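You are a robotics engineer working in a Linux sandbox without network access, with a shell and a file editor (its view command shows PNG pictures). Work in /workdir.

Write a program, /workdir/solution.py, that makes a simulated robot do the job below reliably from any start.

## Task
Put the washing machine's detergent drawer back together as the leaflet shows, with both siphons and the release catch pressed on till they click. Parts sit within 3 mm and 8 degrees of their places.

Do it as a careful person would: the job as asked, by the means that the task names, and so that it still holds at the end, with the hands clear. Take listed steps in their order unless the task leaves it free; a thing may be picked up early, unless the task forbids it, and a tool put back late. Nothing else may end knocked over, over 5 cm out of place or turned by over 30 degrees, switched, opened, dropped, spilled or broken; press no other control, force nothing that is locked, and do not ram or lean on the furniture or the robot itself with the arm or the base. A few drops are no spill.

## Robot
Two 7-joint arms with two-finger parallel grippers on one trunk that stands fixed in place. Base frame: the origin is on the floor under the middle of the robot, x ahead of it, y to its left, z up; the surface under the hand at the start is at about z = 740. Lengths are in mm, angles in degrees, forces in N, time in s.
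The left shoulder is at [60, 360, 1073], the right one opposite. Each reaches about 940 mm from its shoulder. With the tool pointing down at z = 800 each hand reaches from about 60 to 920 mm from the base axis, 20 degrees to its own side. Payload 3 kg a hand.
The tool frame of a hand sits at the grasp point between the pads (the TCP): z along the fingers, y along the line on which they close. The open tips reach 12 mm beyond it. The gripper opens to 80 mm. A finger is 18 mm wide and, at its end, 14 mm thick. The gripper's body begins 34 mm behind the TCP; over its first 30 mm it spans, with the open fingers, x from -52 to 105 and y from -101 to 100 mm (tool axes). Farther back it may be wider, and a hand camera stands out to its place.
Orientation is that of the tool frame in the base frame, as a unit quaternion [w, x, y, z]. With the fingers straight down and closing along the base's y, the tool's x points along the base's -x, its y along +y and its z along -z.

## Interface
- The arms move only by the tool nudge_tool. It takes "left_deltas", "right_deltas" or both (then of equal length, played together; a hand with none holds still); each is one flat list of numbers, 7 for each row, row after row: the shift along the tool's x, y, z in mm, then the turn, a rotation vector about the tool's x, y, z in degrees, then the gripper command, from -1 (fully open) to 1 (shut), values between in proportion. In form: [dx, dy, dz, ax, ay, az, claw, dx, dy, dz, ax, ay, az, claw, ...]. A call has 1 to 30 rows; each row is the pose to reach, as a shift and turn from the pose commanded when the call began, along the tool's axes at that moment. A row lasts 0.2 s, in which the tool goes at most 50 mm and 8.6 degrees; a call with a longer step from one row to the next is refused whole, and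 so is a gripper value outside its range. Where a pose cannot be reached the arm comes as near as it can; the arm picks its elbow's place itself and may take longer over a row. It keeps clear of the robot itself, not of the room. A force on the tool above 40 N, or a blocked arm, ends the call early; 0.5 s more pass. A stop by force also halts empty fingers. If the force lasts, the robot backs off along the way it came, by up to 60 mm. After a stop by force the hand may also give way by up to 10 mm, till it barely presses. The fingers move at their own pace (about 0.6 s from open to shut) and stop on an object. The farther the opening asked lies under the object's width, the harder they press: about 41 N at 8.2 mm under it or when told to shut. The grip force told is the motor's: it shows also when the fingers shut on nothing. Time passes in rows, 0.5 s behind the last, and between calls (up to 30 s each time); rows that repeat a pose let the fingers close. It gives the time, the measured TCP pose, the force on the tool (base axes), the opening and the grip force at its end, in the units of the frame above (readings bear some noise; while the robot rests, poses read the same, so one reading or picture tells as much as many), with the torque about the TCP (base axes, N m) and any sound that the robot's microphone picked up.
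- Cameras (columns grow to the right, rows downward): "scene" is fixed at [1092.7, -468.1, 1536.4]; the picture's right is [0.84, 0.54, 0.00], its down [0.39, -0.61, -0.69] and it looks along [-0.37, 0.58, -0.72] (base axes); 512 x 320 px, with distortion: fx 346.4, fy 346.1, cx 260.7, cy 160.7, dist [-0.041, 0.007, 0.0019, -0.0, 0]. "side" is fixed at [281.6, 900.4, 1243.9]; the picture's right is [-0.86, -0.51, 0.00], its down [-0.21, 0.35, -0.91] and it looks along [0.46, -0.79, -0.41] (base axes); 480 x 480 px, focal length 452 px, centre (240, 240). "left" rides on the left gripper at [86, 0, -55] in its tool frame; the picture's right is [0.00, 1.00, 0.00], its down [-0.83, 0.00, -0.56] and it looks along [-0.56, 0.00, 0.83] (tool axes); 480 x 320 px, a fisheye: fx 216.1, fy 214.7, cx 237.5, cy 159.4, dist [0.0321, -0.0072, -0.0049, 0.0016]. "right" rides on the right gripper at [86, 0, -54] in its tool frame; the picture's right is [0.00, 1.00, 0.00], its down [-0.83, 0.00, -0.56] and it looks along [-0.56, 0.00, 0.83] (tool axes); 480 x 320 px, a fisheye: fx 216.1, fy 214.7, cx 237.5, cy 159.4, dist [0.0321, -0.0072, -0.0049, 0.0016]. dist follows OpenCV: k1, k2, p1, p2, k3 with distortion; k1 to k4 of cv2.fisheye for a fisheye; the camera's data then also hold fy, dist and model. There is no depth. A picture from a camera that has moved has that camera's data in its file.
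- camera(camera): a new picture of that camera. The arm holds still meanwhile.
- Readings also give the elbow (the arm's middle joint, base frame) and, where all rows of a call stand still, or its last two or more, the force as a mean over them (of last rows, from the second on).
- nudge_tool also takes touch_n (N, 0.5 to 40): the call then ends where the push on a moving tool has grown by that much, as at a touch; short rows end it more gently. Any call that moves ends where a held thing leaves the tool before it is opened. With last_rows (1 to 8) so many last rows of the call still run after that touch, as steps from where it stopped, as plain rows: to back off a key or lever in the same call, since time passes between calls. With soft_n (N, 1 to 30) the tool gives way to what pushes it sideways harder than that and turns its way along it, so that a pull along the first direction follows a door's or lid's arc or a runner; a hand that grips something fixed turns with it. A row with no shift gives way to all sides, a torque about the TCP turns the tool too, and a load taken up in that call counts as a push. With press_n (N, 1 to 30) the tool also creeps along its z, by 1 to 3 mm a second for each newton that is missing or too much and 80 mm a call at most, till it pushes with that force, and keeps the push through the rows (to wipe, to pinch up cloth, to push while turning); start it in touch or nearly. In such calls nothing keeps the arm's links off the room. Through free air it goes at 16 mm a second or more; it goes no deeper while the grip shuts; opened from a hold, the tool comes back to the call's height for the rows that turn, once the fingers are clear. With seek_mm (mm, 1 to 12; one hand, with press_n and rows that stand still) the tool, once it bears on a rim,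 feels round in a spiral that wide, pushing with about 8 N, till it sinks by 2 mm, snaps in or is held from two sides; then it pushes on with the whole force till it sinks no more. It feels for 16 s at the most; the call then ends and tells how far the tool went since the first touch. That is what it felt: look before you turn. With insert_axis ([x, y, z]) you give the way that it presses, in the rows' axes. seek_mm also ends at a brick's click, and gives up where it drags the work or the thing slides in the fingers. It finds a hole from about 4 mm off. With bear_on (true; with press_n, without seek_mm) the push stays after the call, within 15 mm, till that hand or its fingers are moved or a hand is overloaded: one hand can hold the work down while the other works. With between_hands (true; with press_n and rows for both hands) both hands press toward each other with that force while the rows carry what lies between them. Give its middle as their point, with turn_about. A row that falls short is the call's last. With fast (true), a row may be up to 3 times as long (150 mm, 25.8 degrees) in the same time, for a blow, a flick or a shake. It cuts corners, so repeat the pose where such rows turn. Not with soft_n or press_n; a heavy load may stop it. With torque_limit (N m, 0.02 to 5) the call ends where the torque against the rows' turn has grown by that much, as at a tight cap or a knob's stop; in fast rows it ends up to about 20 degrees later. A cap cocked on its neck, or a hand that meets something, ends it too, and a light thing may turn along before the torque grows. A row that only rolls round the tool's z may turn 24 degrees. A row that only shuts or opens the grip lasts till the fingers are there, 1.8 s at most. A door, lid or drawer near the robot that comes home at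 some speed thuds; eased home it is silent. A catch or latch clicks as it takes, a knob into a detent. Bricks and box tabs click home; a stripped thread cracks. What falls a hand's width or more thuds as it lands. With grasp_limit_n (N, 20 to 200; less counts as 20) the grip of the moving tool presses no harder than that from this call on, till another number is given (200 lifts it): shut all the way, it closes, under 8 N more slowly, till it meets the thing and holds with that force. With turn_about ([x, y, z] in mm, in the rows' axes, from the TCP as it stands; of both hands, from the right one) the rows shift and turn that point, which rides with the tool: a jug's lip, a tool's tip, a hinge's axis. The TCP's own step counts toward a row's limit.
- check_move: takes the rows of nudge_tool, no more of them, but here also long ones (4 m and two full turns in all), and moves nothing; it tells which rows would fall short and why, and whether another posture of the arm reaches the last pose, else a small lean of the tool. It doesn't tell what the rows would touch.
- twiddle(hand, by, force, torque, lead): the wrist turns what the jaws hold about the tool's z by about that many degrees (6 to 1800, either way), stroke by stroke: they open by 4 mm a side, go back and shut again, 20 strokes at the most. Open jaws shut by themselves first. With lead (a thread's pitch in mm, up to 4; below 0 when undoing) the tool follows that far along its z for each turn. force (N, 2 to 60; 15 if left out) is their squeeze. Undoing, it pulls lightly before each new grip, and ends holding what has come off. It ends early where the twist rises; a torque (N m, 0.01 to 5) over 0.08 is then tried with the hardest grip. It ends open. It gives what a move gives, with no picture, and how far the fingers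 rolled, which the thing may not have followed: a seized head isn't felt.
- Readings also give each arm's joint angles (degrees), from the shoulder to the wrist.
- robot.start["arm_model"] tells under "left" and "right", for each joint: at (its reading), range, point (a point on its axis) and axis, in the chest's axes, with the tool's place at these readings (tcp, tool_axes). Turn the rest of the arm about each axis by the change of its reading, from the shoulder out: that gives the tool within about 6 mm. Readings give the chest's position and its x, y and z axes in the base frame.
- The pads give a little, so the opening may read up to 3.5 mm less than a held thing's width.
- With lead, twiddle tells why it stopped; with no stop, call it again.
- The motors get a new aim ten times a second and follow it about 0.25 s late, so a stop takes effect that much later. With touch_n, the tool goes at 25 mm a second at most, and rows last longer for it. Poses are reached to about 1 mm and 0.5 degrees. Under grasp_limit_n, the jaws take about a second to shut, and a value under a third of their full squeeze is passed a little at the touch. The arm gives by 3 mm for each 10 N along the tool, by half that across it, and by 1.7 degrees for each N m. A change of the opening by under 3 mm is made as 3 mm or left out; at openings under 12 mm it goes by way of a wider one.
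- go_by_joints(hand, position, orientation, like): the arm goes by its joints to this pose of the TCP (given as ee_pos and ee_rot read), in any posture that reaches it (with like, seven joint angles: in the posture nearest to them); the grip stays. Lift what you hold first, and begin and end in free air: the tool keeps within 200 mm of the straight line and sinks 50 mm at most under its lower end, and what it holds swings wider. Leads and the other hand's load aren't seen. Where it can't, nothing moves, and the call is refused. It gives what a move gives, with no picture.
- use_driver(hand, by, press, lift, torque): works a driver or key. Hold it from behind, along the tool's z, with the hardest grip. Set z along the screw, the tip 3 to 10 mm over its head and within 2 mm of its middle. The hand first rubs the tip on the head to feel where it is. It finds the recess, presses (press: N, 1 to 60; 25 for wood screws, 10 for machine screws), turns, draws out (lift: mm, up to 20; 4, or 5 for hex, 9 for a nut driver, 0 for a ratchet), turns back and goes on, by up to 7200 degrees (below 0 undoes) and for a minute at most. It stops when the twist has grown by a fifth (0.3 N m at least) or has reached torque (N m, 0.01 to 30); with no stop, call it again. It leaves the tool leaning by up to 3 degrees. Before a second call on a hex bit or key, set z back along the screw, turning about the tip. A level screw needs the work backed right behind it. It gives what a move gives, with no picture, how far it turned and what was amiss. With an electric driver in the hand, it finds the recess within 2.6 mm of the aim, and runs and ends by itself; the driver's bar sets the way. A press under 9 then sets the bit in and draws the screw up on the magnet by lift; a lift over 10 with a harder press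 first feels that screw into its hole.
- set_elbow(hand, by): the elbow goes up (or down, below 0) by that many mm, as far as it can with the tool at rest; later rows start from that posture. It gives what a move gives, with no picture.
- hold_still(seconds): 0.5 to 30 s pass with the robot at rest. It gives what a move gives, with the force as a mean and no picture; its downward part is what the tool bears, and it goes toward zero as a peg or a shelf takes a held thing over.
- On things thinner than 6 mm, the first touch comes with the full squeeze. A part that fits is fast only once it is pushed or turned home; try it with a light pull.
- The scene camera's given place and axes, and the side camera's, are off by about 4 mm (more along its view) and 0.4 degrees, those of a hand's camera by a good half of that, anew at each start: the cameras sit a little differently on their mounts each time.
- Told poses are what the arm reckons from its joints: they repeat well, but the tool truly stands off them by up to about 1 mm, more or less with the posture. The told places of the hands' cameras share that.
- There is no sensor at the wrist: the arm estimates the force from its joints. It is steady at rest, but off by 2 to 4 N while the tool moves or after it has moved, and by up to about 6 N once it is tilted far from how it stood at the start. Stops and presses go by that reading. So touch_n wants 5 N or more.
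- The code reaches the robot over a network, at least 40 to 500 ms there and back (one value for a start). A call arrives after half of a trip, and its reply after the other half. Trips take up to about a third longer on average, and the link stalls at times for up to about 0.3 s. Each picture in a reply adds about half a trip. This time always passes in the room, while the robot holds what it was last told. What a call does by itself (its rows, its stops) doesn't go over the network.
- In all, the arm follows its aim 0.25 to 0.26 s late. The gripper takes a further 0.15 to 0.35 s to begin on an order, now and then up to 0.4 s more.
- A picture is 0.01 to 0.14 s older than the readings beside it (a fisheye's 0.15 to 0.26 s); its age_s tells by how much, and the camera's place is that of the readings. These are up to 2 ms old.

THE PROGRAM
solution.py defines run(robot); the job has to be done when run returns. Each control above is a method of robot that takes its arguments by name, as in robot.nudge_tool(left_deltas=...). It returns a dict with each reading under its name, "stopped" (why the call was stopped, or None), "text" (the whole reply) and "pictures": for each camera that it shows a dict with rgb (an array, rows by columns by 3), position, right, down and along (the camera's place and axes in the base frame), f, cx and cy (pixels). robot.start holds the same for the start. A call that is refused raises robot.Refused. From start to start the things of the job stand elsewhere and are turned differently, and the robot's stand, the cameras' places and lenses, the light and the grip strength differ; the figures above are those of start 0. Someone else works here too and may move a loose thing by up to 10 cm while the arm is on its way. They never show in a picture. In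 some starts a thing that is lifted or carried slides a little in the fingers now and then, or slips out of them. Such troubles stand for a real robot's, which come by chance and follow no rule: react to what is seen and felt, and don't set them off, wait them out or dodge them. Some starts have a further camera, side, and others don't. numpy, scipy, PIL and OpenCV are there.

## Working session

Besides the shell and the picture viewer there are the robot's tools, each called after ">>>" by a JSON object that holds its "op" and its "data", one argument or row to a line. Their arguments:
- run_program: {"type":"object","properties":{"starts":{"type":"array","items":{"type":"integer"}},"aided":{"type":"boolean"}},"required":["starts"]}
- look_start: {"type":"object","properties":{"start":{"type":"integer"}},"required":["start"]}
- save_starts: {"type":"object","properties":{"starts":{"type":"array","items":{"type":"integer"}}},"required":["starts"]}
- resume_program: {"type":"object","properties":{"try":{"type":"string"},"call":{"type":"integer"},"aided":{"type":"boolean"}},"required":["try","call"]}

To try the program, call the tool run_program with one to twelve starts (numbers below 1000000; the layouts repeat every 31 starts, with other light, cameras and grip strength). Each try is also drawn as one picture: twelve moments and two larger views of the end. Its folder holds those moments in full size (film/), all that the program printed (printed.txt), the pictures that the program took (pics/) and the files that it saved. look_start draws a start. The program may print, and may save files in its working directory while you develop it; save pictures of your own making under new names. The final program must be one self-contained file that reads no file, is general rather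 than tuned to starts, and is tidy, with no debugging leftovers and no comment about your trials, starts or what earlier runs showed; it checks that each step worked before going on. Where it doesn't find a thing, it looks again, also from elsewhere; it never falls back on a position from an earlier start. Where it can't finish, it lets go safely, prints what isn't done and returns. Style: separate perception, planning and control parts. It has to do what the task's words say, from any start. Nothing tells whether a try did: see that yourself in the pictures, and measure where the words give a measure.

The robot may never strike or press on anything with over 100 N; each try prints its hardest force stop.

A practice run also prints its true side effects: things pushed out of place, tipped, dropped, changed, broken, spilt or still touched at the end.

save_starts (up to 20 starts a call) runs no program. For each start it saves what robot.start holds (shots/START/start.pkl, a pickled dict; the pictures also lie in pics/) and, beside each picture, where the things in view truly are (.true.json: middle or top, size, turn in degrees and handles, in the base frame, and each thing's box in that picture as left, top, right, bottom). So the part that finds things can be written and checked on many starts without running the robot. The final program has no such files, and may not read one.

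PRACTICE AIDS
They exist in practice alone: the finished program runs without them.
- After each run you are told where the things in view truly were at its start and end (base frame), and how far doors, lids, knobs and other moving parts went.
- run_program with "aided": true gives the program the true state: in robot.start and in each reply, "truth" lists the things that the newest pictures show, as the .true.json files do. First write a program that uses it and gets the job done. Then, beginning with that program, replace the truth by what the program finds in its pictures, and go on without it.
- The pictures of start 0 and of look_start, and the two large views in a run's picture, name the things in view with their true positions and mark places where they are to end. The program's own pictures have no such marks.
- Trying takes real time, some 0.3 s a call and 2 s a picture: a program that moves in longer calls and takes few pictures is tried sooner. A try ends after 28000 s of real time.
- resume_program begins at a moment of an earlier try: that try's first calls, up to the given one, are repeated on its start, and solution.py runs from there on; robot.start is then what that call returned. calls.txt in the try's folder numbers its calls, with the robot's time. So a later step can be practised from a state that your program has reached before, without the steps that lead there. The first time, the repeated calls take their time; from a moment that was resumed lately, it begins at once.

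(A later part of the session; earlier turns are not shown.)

View /workdir/tmp/a.png

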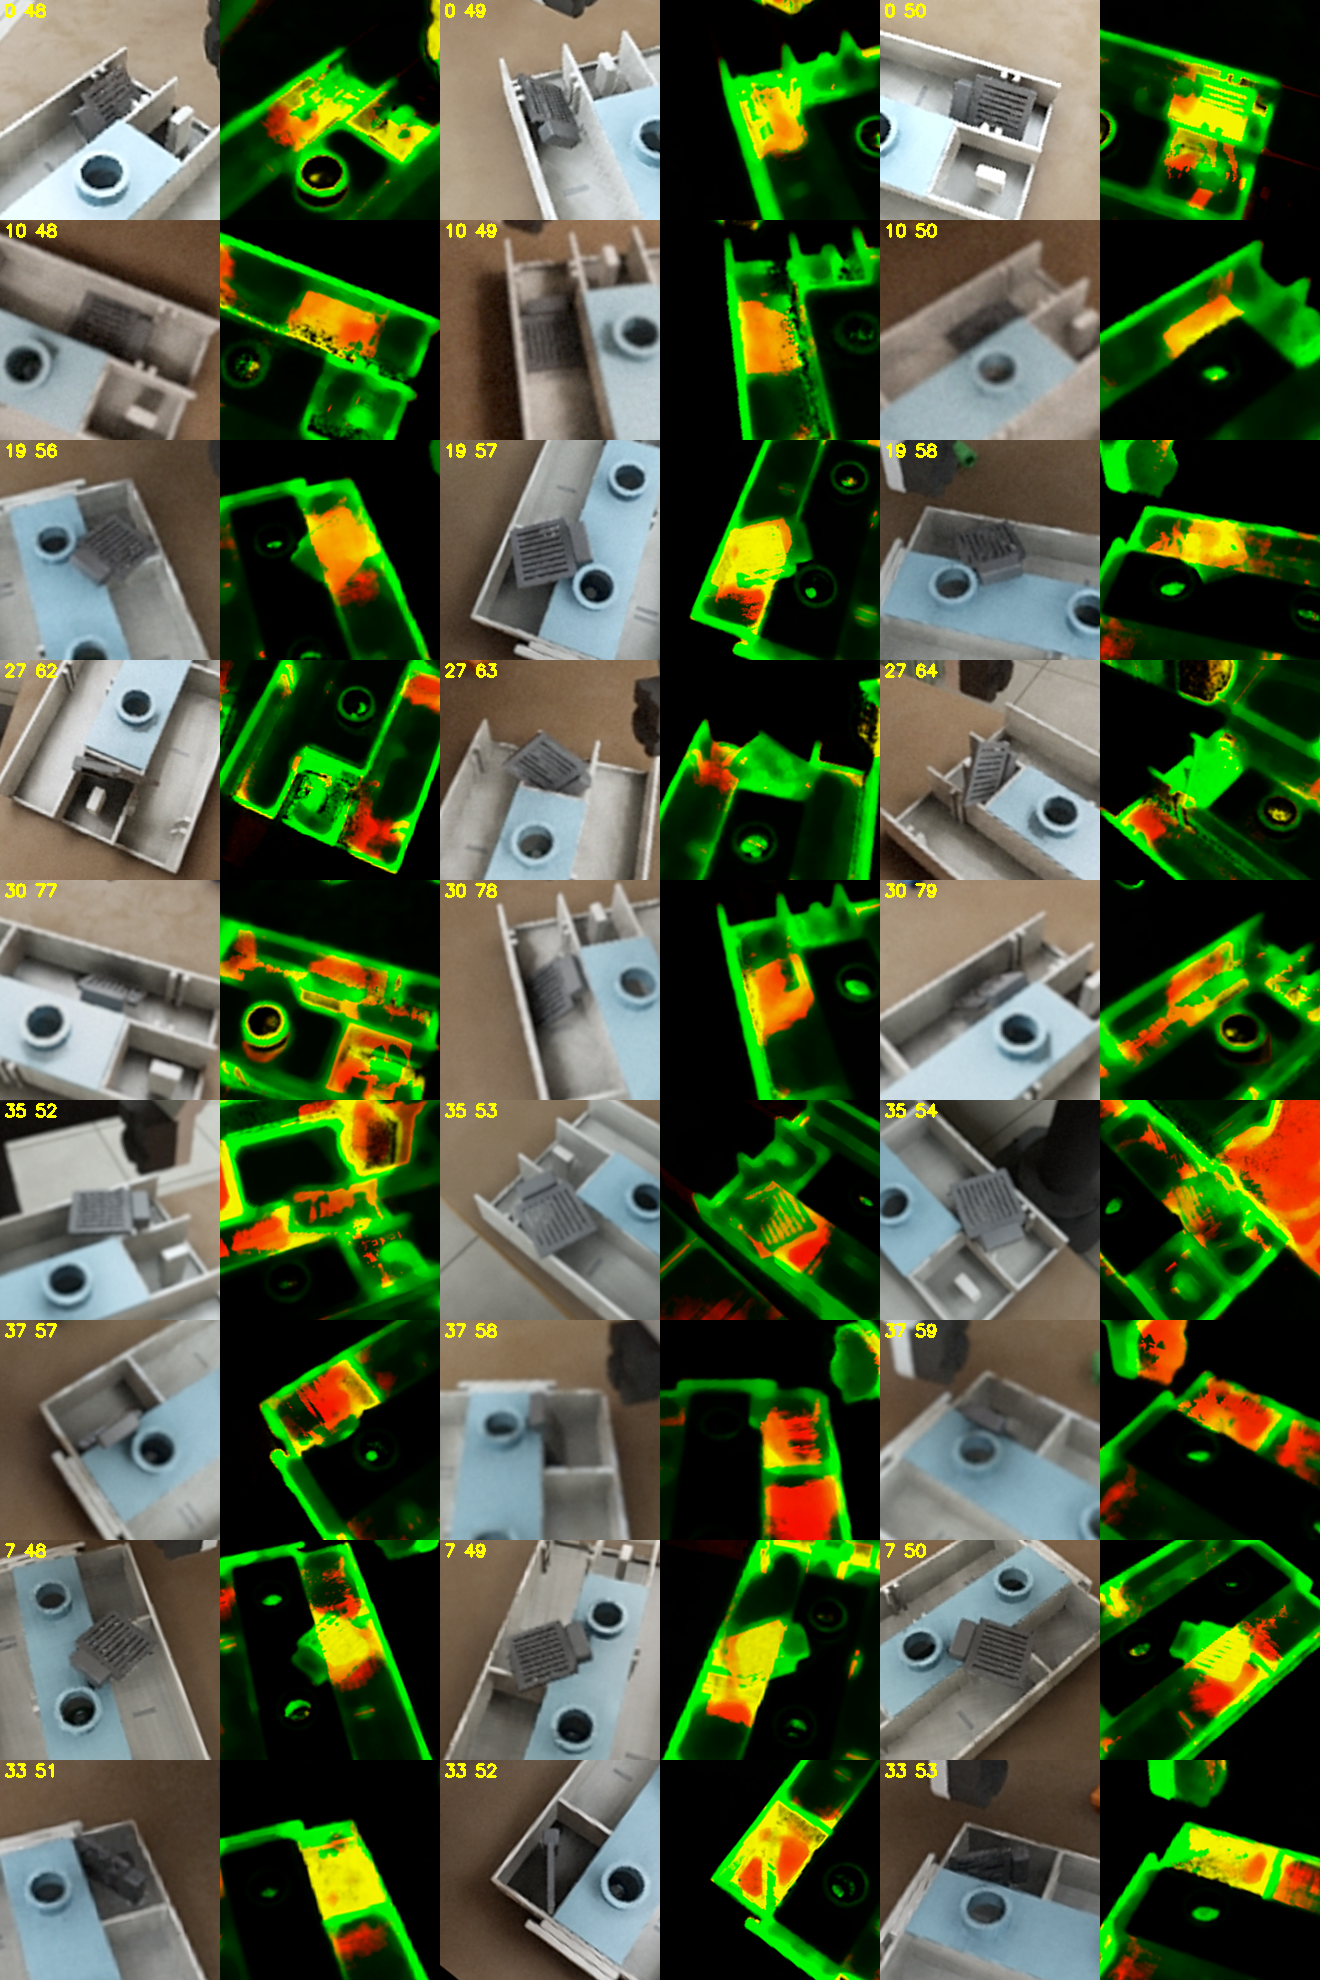

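```bash
cd /workdir && sed -n 1,253p src/00_geometry.py
```

```text
"""Puts a washing machine's detergent drawer together, in the order of its leaflet.

Lengths are in mm, angles in degrees and forces in N; a pose is a 4 x 4 matrix.
The file has five parts: geometry, the things of the job, perception, planning and control.
"""
import itertools
from dataclasses import dataclass

import cv2
import numpy as np
from scipy.spatial.transform import Rotation

cv2.setNumThreads(1)

# ======================================================================================
# Geometry
# ======================================================================================

X, Y, Z = np.eye(3)


def unit(v):
    v = np.asarray(v, float)
    return v / (np.linalg.norm(v, axis=-1, keepdims=True) + 1e-12)


def frame(rotation=np.eye(3), position=(0, 0, 0)):
    pose = np.eye(4)
    pose[:3, :3], pose[:3, 3] = rotation, position
    return pose


def shift(*offset):
    return frame(position=np.ravel(offset))


def turn(axis, angle=1.0):
    return frame(cv2.Rodrigues(np.radians(angle) * np.asarray(axis, float))[0])


def twist(delta):
    """The pose for a shift and a rotation vector."""
    return shift(delta[:3]) @ turn(delta[3:])


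def untwist(pose):
    return np.r_[pose[:3, 3], Rotation.from_matrix(pose[:3, :3]).as_rotvec(degrees=True)]


def inverse(pose):
    return frame(pose[:3, :3].T, -pose[:3, :3].T @ pose[:3, 3])


def apply(pose, points):
    return np.asarray(points, float) @ pose[:3, :3].T + pose[:3, 3]


def apart(a, b):
    """The distance and the angle between two poses."""
    delta = untwist(inverse(a) @ b)
    return np.linalg.norm(delta[:3]), np.linalg.norm(delta[3:])


def between(a, b, share):
    return a @ twist(share * untwist(inverse(a) @ b))


def tipping(down):
    """The turn after which that direction points down."""
    return turn(unit(np.cross(down, -Z)) if abs(down[2]) < 0.999 else Y, np.degrees(np.arccos(-down[2])))


def raised(pose, height):
    return shift(0, 0, height) @ pose


def heading(vector):
    return np.degrees(np.arctan2(vector[1], vector[0]))


def wrap(angle):
    return (angle + 180) % 360 - 180


class Shape:
    """A rigid union of boxes (x0, x1, y0, y1, z0, z1, fillet) and upright cylinders
    (x, y, radius, z0, z1, bore at the bottom, bore at the top, fillet at the top)."""

    def __init__(self, boxes=(), cylinders=(), marks=(), spacing=None):
        self.boxes = np.array([(*b, 0)[:7] for b in boxes], float).reshape(-1, 7)
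        self.cylinders = np.array([(*c, 0, 0, 0)[:8] for c in cylinders], float).reshape(-1, 8)
        x, y, r, z0, z1 = self.cylinders.T[:5]
        self.low = np.vstack([self.boxes[:, 0:6:2], np.c_[x - r, y - r, z0]])
        self.high = np.vstack([self.boxes[:, 1:6:2], np.c_[x + r, y + r, z1]])
        self.middle = (self.low.min(0) + self.high.max(0)) / 2
        self.size = self.high.max(0) - self.low.min(0)
        self.radius = np.linalg.norm(self.size) / 2
        self.hulls = [np.array(list(itertools.product(*zip(b[0:6:2], b[1:6:2])))) for b in self.boxes]
        self.hulls += [np.vstack([(x, y, z) + r * circle(16) for z in (z0, z1)])
                       for x, y, r, z0, z1 in self.cylinders[:, :5]]
        self.corners = np.vstack(self.hulls)
        if spacing:
            self._sample_edges(spacing, marks)

    def _sample_edges(self, spacing, marks):
        """Points on the convex edges: centre of the fillet, tangent, both faces' normals, fillet, owner."""
        rows = []

        def add(points, tangent, first, second, fillet, owner):
            points = np.atleast_2d(points)
            vectors = [np.broadcast_to(v, points.shape) for v in (tangent, first, second)]
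            rows.append(np.c_[points, *vectors, np.tile([fillet, owner], (len(points), 1))])

        def spread(start, end):
            count = max(1, round((end - start) / spacing))
            return start + (end - start) * (np.arange(count)[:, None] + 0.5) / count

        axes = np.eye(3)
        for owner, box in enumerate(self.boxes):
            low, high = box[0:6:2] + box[6], box[1:6:2] - box[6]
            for i, s, t in itertools.product(range(3), (-1, 1), (-1, 1)):
                j, k = (i + 1) % 3, (i + 2) % 3
                foot = axes[j] * (high if s > 0 else low)[j] + axes[k] * (high if t > 0 else low)[k]
                add(foot + axes[i] * spread(low[i], high[i]), axes[i], s * axes[j], t * axes[k], box[6], owner)
        for owner, (x, y, r, z0, z1, below, above, fillet) in enumerate(self.cylinders, len(self.boxes)):
            rims = ((r, z0, 1, -Z, 0), (r - fillet, z1 - fillet, 1, Z, fillet),
                    (below, z0, 0, -Z, 0), (above, z1, 0, Z, 0))
            for radius, z, outer, face, rounding in rims:
                if radius:
                    out = circle(max(12, round(2 * np.pi * radius / spacing)))
                    add((x, y, z) + radius * out, np.cross(Z, out), face, out if outer else face, rounding, owner)
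            for sign in (-1, 1):
                add((x, y, 0) + Z * spread(z0, z1 - fillet), sign * Z, 0, 0, r, owner)
        edges = np.vstack(rows)
        first, second = edges[:, 6:9], edges[:, 9:12]
        corner = edges[:, :3] + edges[:, 12:13] * (first + second)
        covered = sum(self._contains(corner + k * (first - second), edges[:, 13]) for k in (-0.3, 0.3))
        rows = [edges[(covered == 0) | ~first.any(1)]]
        for start, end, normal in marks:
            way = np.subtract(end, start)
            add(start + unit(way) * spread(0, np.linalg.norm(way)), unit(way), normal, normal, 0, -1)
        self.edges = np.vstack(rows)

    def _contains(self, points, owners):
        inside = ((points[:, None] > self.low) & (points[:, None] < self.high)).all(2)
        radial = np.linalg.norm(points[:, None, :2] - self.cylinders[:, :2], axis=2)
        inside[:, len(self.boxes):] &= radial < self.cylinders[:, 2]
        return (inside & (owners[:, None] != np.arange(inside.shape[1]))).any(1)

    def hides(self, points, eye, margin, owners=None):
        """Which points the shape, grown by margin, hides from the eye."""
        way = eye - points + 1e-9
        along = (((self.middle - points) * way).sum(1) / (way ** 2).sum(1)).clip(0, 1)
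        near = np.linalg.norm(points + along[:, None] * way - self.middle, axis=1) < self.radius + 2 * abs(margin)
        points, way = points[near], way[near, None]
        a, b = (self.low - margin - points[:, None]) / way, (self.high + margin - points[:, None]) / way
        enter, leave = np.minimum(a, b).max(2), np.maximum(a, b).min(2)
        n = len(self.boxes)
        offset, flat = points[:, None, :2] - self.cylinders[:, :2], way[..., :2]
        speed = (flat ** 2).sum(2)
        nearest = -(offset * flat).sum(2) / speed
        half = nearest ** 2 - ((offset ** 2).sum(2) - (self.cylinders[:, 2] + margin) ** 2) / speed
        half = np.sqrt(np.maximum(half, 0))
        enter[:, n:], leave[:, n:] = np.maximum(enter[:, n:], nearest - half), np.minimum(leave[:, n:], nearest + half)
        hit = (enter < leave) & (leave > 0) & (leave < 1)
        if owners is not None:
            hit &= owners[near, None] != np.arange(hit.shape[1])
        near[near] = hit.any(1)
        return near

    def outline(self, eye):
        """The edge points seen from the eye, with their tangents, the directions across them
        (outward at a contour), whether they lie on a contour, and their rows in self.edges."""
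        core, tangent, first, second = np.split(self.edges[:, :12], 4, axis=1)
        sight = unit(eye - core)
        facing = np.c_[(first * sight).sum(1), (second * sight).sum(1)] > 0
        across = np.cross(tangent, sight)
        seen = (facing.any(1) | ~first.any(1)) & (np.linalg.norm(across, axis=1) > 0.3)
        across = unit(across) * np.where((across * (first + second)).sum(1, keepdims=True) < 0, -1, 1)
        contour = ~facing.all(1)
        points = core + self.edges[:, 12:13] * np.where(contour[:, None], across, unit(first + second))
        index = np.flatnonzero(seen)
        index = index[~self.hides(points[index], eye, -0.2, self.edges[index, 13])]
        return points[index], tangent[index], across[index], contour[index], index

    def blocks(self, poses):
        """The bounding boxes of the primitives at one or many poses."""
        return Blocks.at(poses, (self.low + self.high) / 2, (self.high - self.low) / 2)


@dataclass
class Blocks:
    """Oriented boxes: centres (..., n, 3), axes (..., n, 3, 3) and half sizes (n, 3)."""
    centres: np.ndarray
    axes: np.ndarray
    halves: np.ndarray

    @staticmethod
    def at(poses, centres, halves):
        rotations = np.repeat(poses[..., None, :3, :3], len(halves), axis=-3)
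        return Blocks(np.einsum("...nij,...nj->...ni", rotations, centres) + poses[..., None, :3, 3], rotations, halves)

    @staticmethod
    def join(many):
        return Blocks(np.concatenate([b.centres for b in many], -2), np.concatenate([b.axes for b in many], -3),
                      np.concatenate([b.halves for b in many]))

    def __getitem__(self, placings):
        return Blocks(self.centres[placings], self.axes[placings], self.halves)

    def lowest(self):
        return self.centres[..., 2] - (np.abs(self.axes[..., 2, :]) * self.halves).sum(-1)

    def gaps(self, fixed, most=40.0):
        """For each box of each of many placings, a lower bound of its distance to the fixed boxes."""
        offsets = fixed.centres - self.centres[:, :, None]
        reach = np.linalg.norm(self.halves, axis=1)[:, None] + np.linalg.norm(fixed.halves, axis=1) + most
        p, i, j = np.nonzero((offsets ** 2).sum(-1) < reach ** 2)
        a, b = self.axes[p, i].transpose(0, 2, 1), fixed.axes[j].transpose(0, 2, 1)
        crossed = np.cross(a[:, :, None], b[:, None]).reshape(-1, 9, 3)
        directions = unit(np.concatenate([a, b, crossed], 1))
        gap = np.abs(directions @ offsets[p, i, j][:, :, None])[..., 0]
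        for axes, halves in ((self.axes[p, i], self.halves[i]), (fixed.axes[j], fixed.halves[j])):
            gap -= (np.abs(directions @ axes) * halves[:, None]).sum(2)
        result = np.full(self.centres.shape[:2], float(most))
        np.minimum.at(result, (p, i), gap.max(1))
        return result


def as_blocks(solids):
    return Blocks.join([shape.blocks(pose) for shape, pose, *_ in solids])


def unhidden(points, eye, solids, margin):
    """Which points none of the solids (shape, pose, ...) hides from the eye."""
    seen = np.ones(len(points), bool)
    for shape, pose, *_ in solids:
        back = inverse(pose)
        seen[seen] = ~shape.hides(apply(back, points[seen]), apply(back, eye), margin)
    return seen


def circle(count):
    angles = np.arange(count) * 2 * np.pi / count
    return np.c_[np.cos(angles), np.sin(angles), np.zeros(count)]


def sphere(count):
    """Directions that are spread evenly."""
    heights, angles = (2 * np.arange(count) + 1) / count - 1, np.arange(count) * np.pi * (3 - np.sqrt(5))
    return np.c_[np.sqrt(1 - heights ** 2)[:, None] * np.c_[np.cos(angles), np.sin(angles)], heights]
```

```bash
cd /workdir && ls && wc -l src/*.py && cat src/00_geometry.py src/10_things.py
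```

```text
dev
final.sh
lg
mk.sh
mkin.sh
pics
runs
sb
sheet.py
shots
solution.py
src
src_bak_ctx5
src_bak_ctx6
src_bak_ctx7
src_bak_ctx8
start0
tmp
up.py
   253 src/00_geometry.py
   172 src/10_things.py
   225 src/20_perception.py
   259 src/25_search.py
   232 src/27_scene.py
    91 src/30_kinematics.py
   408 src/40_planner.py
   113 src/50_rig.py
   460 src/60_job.py
  2213 total
"""Puts a washing machine's detergent drawer together, in the order of its leaflet.

Lengths are in mm, angles in degrees and forces in N; a pose is a 4 x 4 matrix.
The file has five parts: geometry, the things of the job, perception, planning and control.
"""
import itertools
from dataclasses import dataclass

import cv2
import numpy as np
from scipy.spatial.transform import Rotation

cv2.setNumThreads(1)

# ======================================================================================
# Geometry
# ======================================================================================

X, Y, Z = np.eye(3)


def unit(v):
    v = np.asarray(v, float)
    return v / (np.linalg.norm(v, axis=-1, keepdims=True) + 1e-12)


def frame(rotation=np.eye(3), position=(0, 0, 0)):
    pose = np.eye(4)
    pose[:3, :3], pose[:3, 3] = rotation, position
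    return pose


def shift(*offset):
    return frame(position=np.ravel(offset))


def turn(axis, angle=1.0):
    return frame(cv2.Rodrigues(np.radians(angle) * np.asarray(axis, float))[0])


def twist(delta):
    """The pose for a shift and a rotation vector."""
    return shift(delta[:3]) @ turn(delta[3:])


def untwist(pose):
    return np.r_[pose[:3, 3], Rotation.from_matrix(pose[:3, :3]).as_rotvec(degrees=True)]


def inverse(pose):
    return frame(pose[:3, :3].T, -pose[:3, :3].T @ pose[:3, 3])


def apply(pose, points):
    return np.asarray(points, float) @ pose[:3, :3].T + pose[:3, 3]


def apart(a, b):
    """The distance and the angle between two poses."""
    delta = untwist(inverse(a) @ b)
    return np.linalg.norm(delta[:3]), np.linalg.norm(delta[3:])


def between(a, b, share):
    return a @ twist(share * untwist(inverse(a) @ b))


def tipping(down):
    """The turn after which that direction points down."""
    return turn(unit(np.cross(down, -Z)) if abs(down[2]) < 0.999 else Y, np.degrees(np.arccos(-down[2])))


def raised(pose, height):
    return shift(0, 0, height) @ pose


def heading(vector):
    return np.degrees(np.arctan2(vector[1], vector[0]))


def wrap(angle):
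    return (angle + 180) % 360 - 180


class Shape:
    """A rigid union of boxes (x0, x1, y0, y1, z0, z1, fillet) and upright cylinders
    (x, y, radius, z0, z1, bore at the bottom, bore at the top, fillet at the top)."""

    def __init__(self, boxes=(), cylinders=(), marks=(), spacing=None):
        self.boxes = np.array([(*b, 0)[:7] for b in boxes], float).reshape(-1, 7)
        self.cylinders = np.array([(*c, 0, 0, 0)[:8] for c in cylinders], float).reshape(-1, 8)
        x, y, r, z0, z1 = self.cylinders.T[:5]
        self.low = np.vstack([self.boxes[:, 0:6:2], np.c_[x - r, y - r, z0]])
        self.high = np.vstack([self.boxes[:, 1:6:2], np.c_[x + r, y + r, z1]])
        self.middle = (self.low.min(0) + self.high.max(0)) / 2
        self.size = self.high.max(0) - self.low.min(0)
        self.radius = np.linalg.norm(self.size) / 2
        self.hulls = [np.array(list(itertools.product(*zip(b[0:6:2], b[1:6:2])))) for b in self.boxes]
        self.hulls += [np.vstack([(x, y, z) + r * circle(16) for z in (z0, z1)])
                       for x, y, r, z0, z1 in self.cylinders[:, :5]]
        self.corners = np.vstack(self.hulls)
        if spacing:
            self._sample_edges(spacing, marks)

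    def _sample_edges(self, spacing, marks):
        """Points on the convex edges: centre of the fillet, tangent, both faces' normals, fillet, owner."""
        rows = []

        def add(points, tangent, first, second, fillet, owner):
            points = np.atleast_2d(points)
            vectors = [np.broadcast_to(v, points.shape) for v in (tangent, first, second)]
            rows.append(np.c_[points, *vectors, np.tile([fillet, owner], (len(points), 1))])

        def spread(start, end):
            count = max(1, round((end - start) / spacing))
            return start + (end - start) * (np.arange(count)[:, None] + 0.5) / count

        axes = np.eye(3)
        for owner, box in enumerate(self.boxes):
            low, high = box[0:6:2] + box[6], box[1:6:2] - box[6]
            for i, s, t in itertools.product(range(3), (-1, 1), (-1, 1)):
                j, k = (i + 1) % 3, (i + 2) % 3
                foot = axes[j] * (high if s > 0 else low)[j] + axes[k] * (high if t > 0 else low)[k]
                add(foot + axes[i] * spread(low[i], high[i]), axes[i], s * axes[j], t * axes[k], box[6], owner)
        for owner, (x, y, r, z0, z1, below, above, fillet) in enumerate(self.cylinders, len(self.boxes)):
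            rims = ((r, z0, 1, -Z, 0), (r - fillet, z1 - fillet, 1, Z, fillet),
                    (below, z0, 0, -Z, 0), (above, z1, 0, Z, 0))
            for radius, z, outer, face, rounding in rims:
                if radius:
                    out = circle(max(12, round(2 * np.pi * radius / spacing)))
                    add((x, y, z) + radius * out, np.cross(Z, out), face, out if outer else face, rounding, owner)
            for sign in (-1, 1):
                add((x, y, 0) + Z * spread(z0, z1 - fillet), sign * Z, 0, 0, r, owner)
        edges = np.vstack(rows)
        first, second = edges[:, 6:9], edges[:, 9:12]
        corner = edges[:, :3] + edges[:, 12:13] * (first + second)
        covered = sum(self._contains(corner + k * (first - second), edges[:, 13]) for k in (-0.3, 0.3))
        rows = [edges[(covered == 0) | ~first.any(1)]]
        for start, end, normal in marks:
            way = np.subtract(end, start)
            add(start + unit(way) * spread(0, np.linalg.norm(way)), unit(way), normal, normal, 0, -1)
        self.edges = np.vstack(rows)

    def _contains(self, points, owners):
        inside = ((points[:, None] > self.low) & (points[:, None] < self.high)).all(2)
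        radial = np.linalg.norm(points[:, None, :2] - self.cylinders[:, :2], axis=2)
        inside[:, len(self.boxes):] &= radial < self.cylinders[:, 2]
        return (inside & (owners[:, None] != np.arange(inside.shape[1]))).any(1)

    def hides(self, points, eye, margin, owners=None):
        """Which points the shape, grown by margin, hides from the eye."""
        way = eye - points + 1e-9
        along = (((self.middle - points) * way).sum(1) / (way ** 2).sum(1)).clip(0, 1)
        near = np.linalg.norm(points + along[:, None] * way - self.middle, axis=1) < self.radius + 2 * abs(margin)
        points, way = points[near], way[near, None]
        a, b = (self.low - margin - points[:, None]) / way, (self.high + margin - points[:, None]) / way
        enter, leave = np.minimum(a, b).max(2), np.maximum(a, b).min(2)
        n = len(self.boxes)
        offset, flat = points[:, None, :2] - self.cylinders[:, :2], way[..., :2]
        speed = (flat ** 2).sum(2)
        nearest = -(offset * flat).sum(2) / speed
        half = nearest ** 2 - ((offset ** 2).sum(2) - (self.cylinders[:, 2] + margin) ** 2) / speed
        half = np.sqrt(np.maximum(half, 0))
        enter[:, n:], leave[:, n:] = np.maximum(enter[:, n:], nearest - half), np.minimum(leave[:, n:], nearest + half)
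        hit = (enter < leave) & (leave > 0) & (leave < 1)
        if owners is not None:
            hit &= owners[near, None] != np.arange(hit.shape[1])
        near[near] = hit.any(1)
        return near

    def outline(self, eye):
        """The edge points seen from the eye, with their tangents, the directions across them
        (outward at a contour), whether they lie on a contour, and their rows in self.edges."""
        core, tangent, first, second = np.split(self.edges[:, :12], 4, axis=1)
        sight = unit(eye - core)
        facing = np.c_[(first * sight).sum(1), (second * sight).sum(1)] > 0
        across = np.cross(tangent, sight)
        seen = (facing.any(1) | ~first.any(1)) & (np.linalg.norm(across, axis=1) > 0.3)
        across = unit(across) * np.where((across * (first + second)).sum(1, keepdims=True) < 0, -1, 1)
        contour = ~facing.all(1)
        points = core + self.edges[:, 12:13] * np.where(contour[:, None], across, unit(first + second))
        index = np.flatnonzero(seen)
        index = index[~self.hides(points[index], eye, -0.2, self.edges[index, 13])]
        return points[index], tangent[index], across[index], contour[index], index

    def blocks(self, poses):
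        """The bounding boxes of the primitives at one or many poses."""
        return Blocks.at(poses, (self.low + self.high) / 2, (self.high - self.low) / 2)


@dataclass
class Blocks:
    """Oriented boxes: centres (..., n, 3), axes (..., n, 3, 3) and half sizes (n, 3)."""
    centres: np.ndarray
    axes: np.ndarray
    halves: np.ndarray

    @staticmethod
    def at(poses, centres, halves):
        rotations = np.repeat(poses[..., None, :3, :3], len(halves), axis=-3)
        return Blocks(np.einsum("...nij,...nj->...ni", rotations, centres) + poses[..., None, :3, 3], rotations, halves)

    @staticmethod
    def join(many):
        return Blocks(np.concatenate([b.centres for b in many], -2), np.concatenate([b.axes for b in many], -3),
                      np.concatenate([b.halves for b in many]))

    def __getitem__(self, placings):
        return Blocks(self.centres[placings], self.axes[placings], self.halves)

    def lowest(self):
        return self.centres[..., 2] - (np.abs(self.axes[..., 2, :]) * self.halves).sum(-1)

    def gaps(self, fixed, most=40.0):
        """For each box of each of many placings, a lower bound of its distance to the fixed boxes."""
        offsets = fixed.centres - self.centres[:, :, None]
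        reach = np.linalg.norm(self.halves, axis=1)[:, None] + np.linalg.norm(fixed.halves, axis=1) + most
        p, i, j = np.nonzero((offsets ** 2).sum(-1) < reach ** 2)
        a, b = self.axes[p, i].transpose(0, 2, 1), fixed.axes[j].transpose(0, 2, 1)
        crossed = np.cross(a[:, :, None], b[:, None]).reshape(-1, 9, 3)
        directions = unit(np.concatenate([a, b, crossed], 1))
        gap = np.abs(directions @ offsets[p, i, j][:, :, None])[..., 0]
        for axes, halves in ((self.axes[p, i], self.halves[i]), (fixed.axes[j], fixed.halves[j])):
            gap -= (np.abs(directions @ axes) * halves[:, None]).sum(2)
        result = np.full(self.centres.shape[:2], float(most))
        np.minimum.at(result, (p, i), gap.max(1))
        return result


def as_blocks(solids):
    return Blocks.join([shape.blocks(pose) for shape, pose, *_ in solids])


def unhidden(points, eye, solids, margin):
    """Which points none of the solids (shape, pose, ...) hides from the eye."""
    seen = np.ones(len(points), bool)
    for shape, pose, *_ in solids:
        back = inverse(pose)
        seen[seen] = ~shape.hides(apply(back, points[seen]), apply(back, eye), margin)
    return seen


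def circle(count):
    angles = np.arange(count) * 2 * np.pi / count
    return np.c_[np.cos(angles), np.sin(angles), np.zeros(count)]


def sphere(count):
    """Directions that are spread evenly."""
    heights, angles = (2 * np.arange(count) + 1) / count - 1, np.arange(count) * np.pi * (3 - np.sqrt(5))
    return np.c_[np.sqrt(1 - heights ** 2)[:, None] * np.c_[np.cos(angles), np.sin(angles)], heights]


# ======================================================================================
# The things of the job
# ======================================================================================

HANDS = ("left", "right")
WIDEST = 80.0
TABLE = 740.0
DOWN = turn(Y, 180)
HALF_TURN = turn(Z, 180)


def opposite(hand):
    return HANDS[1 - HANDS.index(hand)]


def mirrored(x0, x1, y0, y1, *rest):
    """A box and its mirror image across y = 0."""
    return [(x0, x1, y0, y1, *rest), (x0, x1, -y1, -y0, *rest)]


def guide(x, y):
    """The four ribs that guide a plate across the channel with its middle at y."""
    return [(x + dx - 1.9, x + dx + 1.9, y + dy - 2.5, y + dy + 2.5, 3, 38.5)
            for dx in (-4.7, 4.7) for dy in (-20.5, 20.5)]


SHELL = Shape(
    [(-120, 120, -75, 75, 0, 3), (-120, -117, -75, 75, 3, 40), *mirrored(-117, 120, 72, 75, 3, 40),
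     *mirrored(-117, 120, 23, 26, 3, 40), (-30, -27, -23, 23, 3, 40), (60, 63, -23, 23, 3, 40),
     (-46, -43, 26, 72, 3, 40), (117, 120, -72, 72, 3, 10), *guide(0, -49), *guide(85, 49),
     (85, 103, -4, 4, 3, 40), (-126, -120, -30, 30, 0, 40), (-132, -126, -38, 38, 0, 40)],
    [(-73.5, 0, 5, 3, 28), (16.5, 0, 5, 3, 28), (-73.5, 0, 15, 3, 4), (16.5, 0, 15, 3, 4)], spacing=4)
SIPHON = Shape(cylinders=[(0, 0, 9.5, 0, 29, 5.5, 0, 2)], spacing=1.5)
COVER = Shape([(-88.5, 88.5, -26, 26, 7, 9), *mirrored(-86, -2.7, 20, 22, 0, 7), *mirrored(2.7, 86, 20, 22, 0, 7)],
              [(x, 0, 15.5, 9, 20, 0, 11.5) for x in (-45, 45)], spacing=3)
CATCH = Shape([(-19, 19, -13, 13, 14, 22, 2), (-13, 13, -8, 8, 0, 14)], spacing=1.5)
PLATE = Shape([(-2, 2, -22.5, 22.5, 0, 43), (-6, 6, -16, 16, 43, 57, 1.5)], spacing=2)
BASKET = Shape([(-34.5, 34.5, -22, 22, 0, 2), *mirrored(-34.5, 34.5, 19.5, 22, 2, 34),
                (-34.5, -32, -19.5, 19.5, 2, 34), (32, 34.5, -19.5, 19.5, 2, 34), (-1.5, 1.5, -19.5, 19.5, 2, 41),
                (-6, 6, -16, 16, 41, 55, 1.5)], spacing=2)
PANEL = Shape([(-16, 0, -85, 85, 0, 66, 3), (0, 13, -45, 45, 40, 44), *mirrored(0, 13, 39, 45, 0, 40),
               *mirrored(8, 13, 32, 39, 0, 40)],
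              marks=[((-16.2, -y, z), (-16.2, y, z), -X) for y, z in ((33, 8), (33, 29.8), (78, 53), (78, 57))],
              spacing=3)
BLOCK = Shape([(-60, 60, -30, 30, 0, 6), *[(x - 4, x + 4, -30, 30, 6, 20) for x in (-42, -28, 28, 42)]], spacing=3)
SLOT_FLOOR = 6.0
SLOTS = [shift(x, 0, SLOT_FLOOR) for x in (-35, 35)]
DRAWER = Shape([(-150, 120, -85, 85, 0, 66)])
WALL = Shape([(-500, 1500, -50, 50, 0, 2000)])
DISC = Shape(cylinders=[(0, 0, 15, 0, 0.3)])
LEAFLET_FOOT = Shape([(0, 280, -212, 212, 0, 1)])
LEAFLET_FACE = Shape([(-0.5, 0.5, -210, 210, 0, 297)], spacing=6)
LEAFLET_BOARD = Shape([(-3, 30, -215, 215, 0, 302)])
LEAFLET_LEAN = turn(Y, 30)

# The edges of a fully open finger and of the gripper's body that the hand's own camera shows, in the tool's frame.
FINGER_EDGES = np.array([((7.8, 49.7, -3.6), (7.8, 49.7, 9.4)), ((7.8, 54.9, -3.6), (7.8, 54.9, 9.4)),
                         ((7.8, 42, 10.1), (7.8, 54, 10.1)), ((7.8, 56.9, -6.15), (7.8, 66, -19.65)),
                         ((7.8, 49.25, -6.65), (7.8, 57.8, -19.65)), ((7.8, 67.2, -22.6), (7.8, 67.2, -30.6)),
                         ((5.8, 48.7, -5.05), (-9.2, 48.7, -5.05)), ((19.8, 1, -36), (19.8, 60, -36))])
OPEN_FINGERS = Shape([(0, 1, 0, 1, -100, -99)], spacing=1.5,
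                     marks=[(*ends, unit(X - Z)) for side in (1, -1) for ends in FINGER_EDGES * (1, side, 1)])
FINGER_BOXES = 6
PLAY = 5.5


def gripper(opening, travel=0.0):
    """The hand in its tool frame, fingers first; each finger is thickened by the travel that it may make outward."""
    inner, outer = opening / 2, opening / 2 + travel
    return Shape([*mirrored(-9, 9, inner, outer + 14, -5, 12), *mirrored(-10, 10, inner + 8, outer + 20, -14, -5),
                  *mirrored(-11, 11, inner + 11, outer + 26, -34, -14), (-21, 21, -103, 103, -100, -34),
                  (-52, -21, -17, 17, -84, -43), (73, 97, -15, 15, -80, -48), (97, 106, -15, 15, -83, -58),
                  (21, 73, -5, 5, -97, -65), (-68, 46, -78, 46, -155, -100), (-48, 48, -48, 48, -250, -155)])


def hand_blocks(tools, widths):
    """The room that the hand takes at each tool pose while it closes on a thing of that width, or lets it go."""
    shape = gripper(2, PLAY - 1)
    centres = (shape.low + shape.high) / 2
    outward = Y * np.sign(centres[:, 1:2]) * (np.arange(len(centres)) < FINGER_BOXES)[:, None]
    return Blocks.at(tools, centres + outward * np.reshape(widths, (-1, 1, 1)) / 2, (shape.high - shape.low) / 2)


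@dataclass
class Grasps:
    """Tool poses in a thing's frame, with the width between the pads and a cost for each."""
    tools: np.ndarray
    widths: np.ndarray
    costs: np.ndarray

    @staticmethod
    def around(shape, pinches):
        """All ways to lay the pads on the pinches (point, closing axis, width, cost) with the hand off the shape."""
        rows = []
        for point, axis, width, cost in pinches:
            forward = X if axis is Z else -Z
            for sign, angle, depth in itertools.product((1, -1), range(0, 360, 10), (3.5, 6, 8.2, 9.6)):
                axes = np.column_stack([np.cross(sign * axis, forward), sign * axis, forward])
                tool = frame(axes, point) @ turn(Y, angle) @ shift(0, 0, -depth)
                rows.append((tool, width, cost + 0.04 * (depth - 3.5) ** 2))
        tools, widths, costs = map(np.array, zip(*rows))
        free = hand_blocks(tools, widths).gaps(shape.blocks(np.eye(4)), 2).min(1) > 0.6
        return Grasps(tools[free], widths[free], costs[free])


class Thing:
    """Something on the table.

    downs are the directions in its own frame that may point down while it rests, and it looks the same
    after a turn by 360 / fold about its z. A part also has pinches, a seat in the shell's frame,
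    and the height over that seat at which it enters its guides. Not every part stands safely on its own.
    Where there is a reversal, it leads to a pose that looks much alike; facing is the evidence against that pose."""

    def __init__(self, name, shape, tint, downs=(-Z,), fold=1, pinches=(), seat=None, entry=0.0,
                 clicks=False, stands=True, reversal=None):
        self.name, self.shape, self.tint, self.fold = name, shape, tint, fold
        self.entry, self.clicks, self.stands, self.reversal = entry, clicks, stands, reversal
        self.seat = seat and shift(seat)
        self.twins = [turn(Z, 360 * k / fold) for k in range(fold)]
        self.rests = [self._resting(unit(down)) for down in downs]
        self.grasps = Grasps.around(shape, pinches) if pinches else None
        self.pose, self.facing = None, 0.0

    def _resting(self, down):
        """Its pose on a level plane, with its middle over the origin."""
        pose = tipping(down)
        middle = apply(pose, self.shape.middle)
        return shift(-middle[0], -middle[1], -apply(pose, self.shape.corners)[:, 2].min()) @ pose

    @property
    def middle(self):
        return apply(self.pose, self.shape.middle)


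def siphon(colour, x):
    pinches = [((0, 0, z), Y, 19, cost) for z, cost in ((5.5, 2), (14.5, 0.2), (19, 0), (23.5, 0.4))]
    pinches.append(((0, 0, 14.5), Z, 29, 3))
    return Thing(f"{colour} siphon", SIPHON, colour, (X, -Z, Z), 8, pinches, (x, 0, 4), 24, clicks=True,
                 reversal=shift(0, 0, 29) @ turn(Y, 180))


def plate(name, tint, seat):
    pinches = [((0, 0, 50), X, 12, 0), ((0, 0, 50), Y, 32, 2), ((-3.8, 0, 55), Y, 32, 2.5), ((0, 0, 28.5), Z, 57, 6)]
    pinches += [((-1.5, 0, z), Y, 45, 4) for z in (21, 36)]
    pinches += [((0, y, z), X, 4, 4) for y in (-17, 0, 17) for z in (6, 30)]
    return Thing(name, PLATE, tint, (-Z, (1, 0, -0.093)), 2, pinches, seat, 36.3, stands=False)


def catalogue():
    """The shell, the parts in the leaflet's order, the plates' block and the leaflet."""
    walls = [((x, y, 33), Y, 3, 1 + abs(x) / 60) for x in (-95, -58, 40) for y in (-24.5, 24.5)]
    walls += [((x, y, 33), Y, 3, 8) for x in (-22, 30) for y in (-73.5, 73.5)]
    shell = Thing("shell", SHELL, "pale", pinches=[((-28.5, 0, 33), X, 3, 0), ((61.5, 0, 33), X, 3, 1.5), *walls])
    cups = [((45, 0, 16), axis, 31, 0) for axis in circle(8)[:4]]
    cover = Thing("cover", COVER, "sky", (-Z, Z), 2, [*cups, *(((x, 0, 8), Y, 52, 3 + x / 30) for x in (0, 40, 75))],
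                  (-28.5, 0, 33.8), 6.2)
    catch = Thing("release catch", CATCH, "warm", (-Z, Z, (0, 1, -0.3), (1, 0, -0.35)), 2,
                  [((0, 0, 19.4), Y, 26, 0), ((0, 0, 20), X, 38, 1), ((0, 0, 16.5), Y, 26, 1), ((0, 0, 16.5), X, 38, 2),
                   ((0, 0, 4), Y, 16, 2), ((0, 0, 4), X, 26, 2), ((0, 0, 11), Z, 22, 3)], (94, 0, 28), 12, clicks=True)
    basket = Thing("basket", BASKET, "warm", (-Z, X, Y, (21, 0, 28.5)), 2,
                   [((0, 0, 47), X, 12, 0), ((0, 0, 50), Y, 32, 1), ((0, 0, 22), Y, 44, 3), ((25, 0, 17), Y, 44, 4),
                    ((0, 0, 17), X, 69, 5), ((0, 0, 27.5), Z, 55, 5), ((33.25, 0, 28), X, 2.5, 4),
                    ((17, 20.75, 28), Y, 2.5, 4), ((17, -20.75, 28), Y, 2.5, 4)], (-81.5, 49, 3.7), 36.3)
    faces = [((-8, y, 55), X, 18, abs(y) / 20) for y in (-60, -30, 0, 30, 60)]
    ribs = [((10, y, z), Y, 13, 4) for y in (-38.5, 38.5) for z in (14, 28)]
    edges = [((-8, y, 33), Z, 66, 4 + abs(y) / 20) for y in (-60, 0, 60)]
    panel = Thing("front panel", PANEL, "pale", (-Z, -X, X), 1, [*faces, *ribs, *edges], (-133.7, 0, 1), 39)
    parts = [siphon("blue", -73.5), siphon("green", 16.5), cover, catch, plate("sieve", "pale", (85, 49, 3.7)),
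             plate("gate", "purple", (0, -49, 3.7)), basket, panel]
    return shell, parts, Thing("block", BLOCK, "wood", fold=2), Thing("leaflet", LEAFLET_FOOT, "pale")
```

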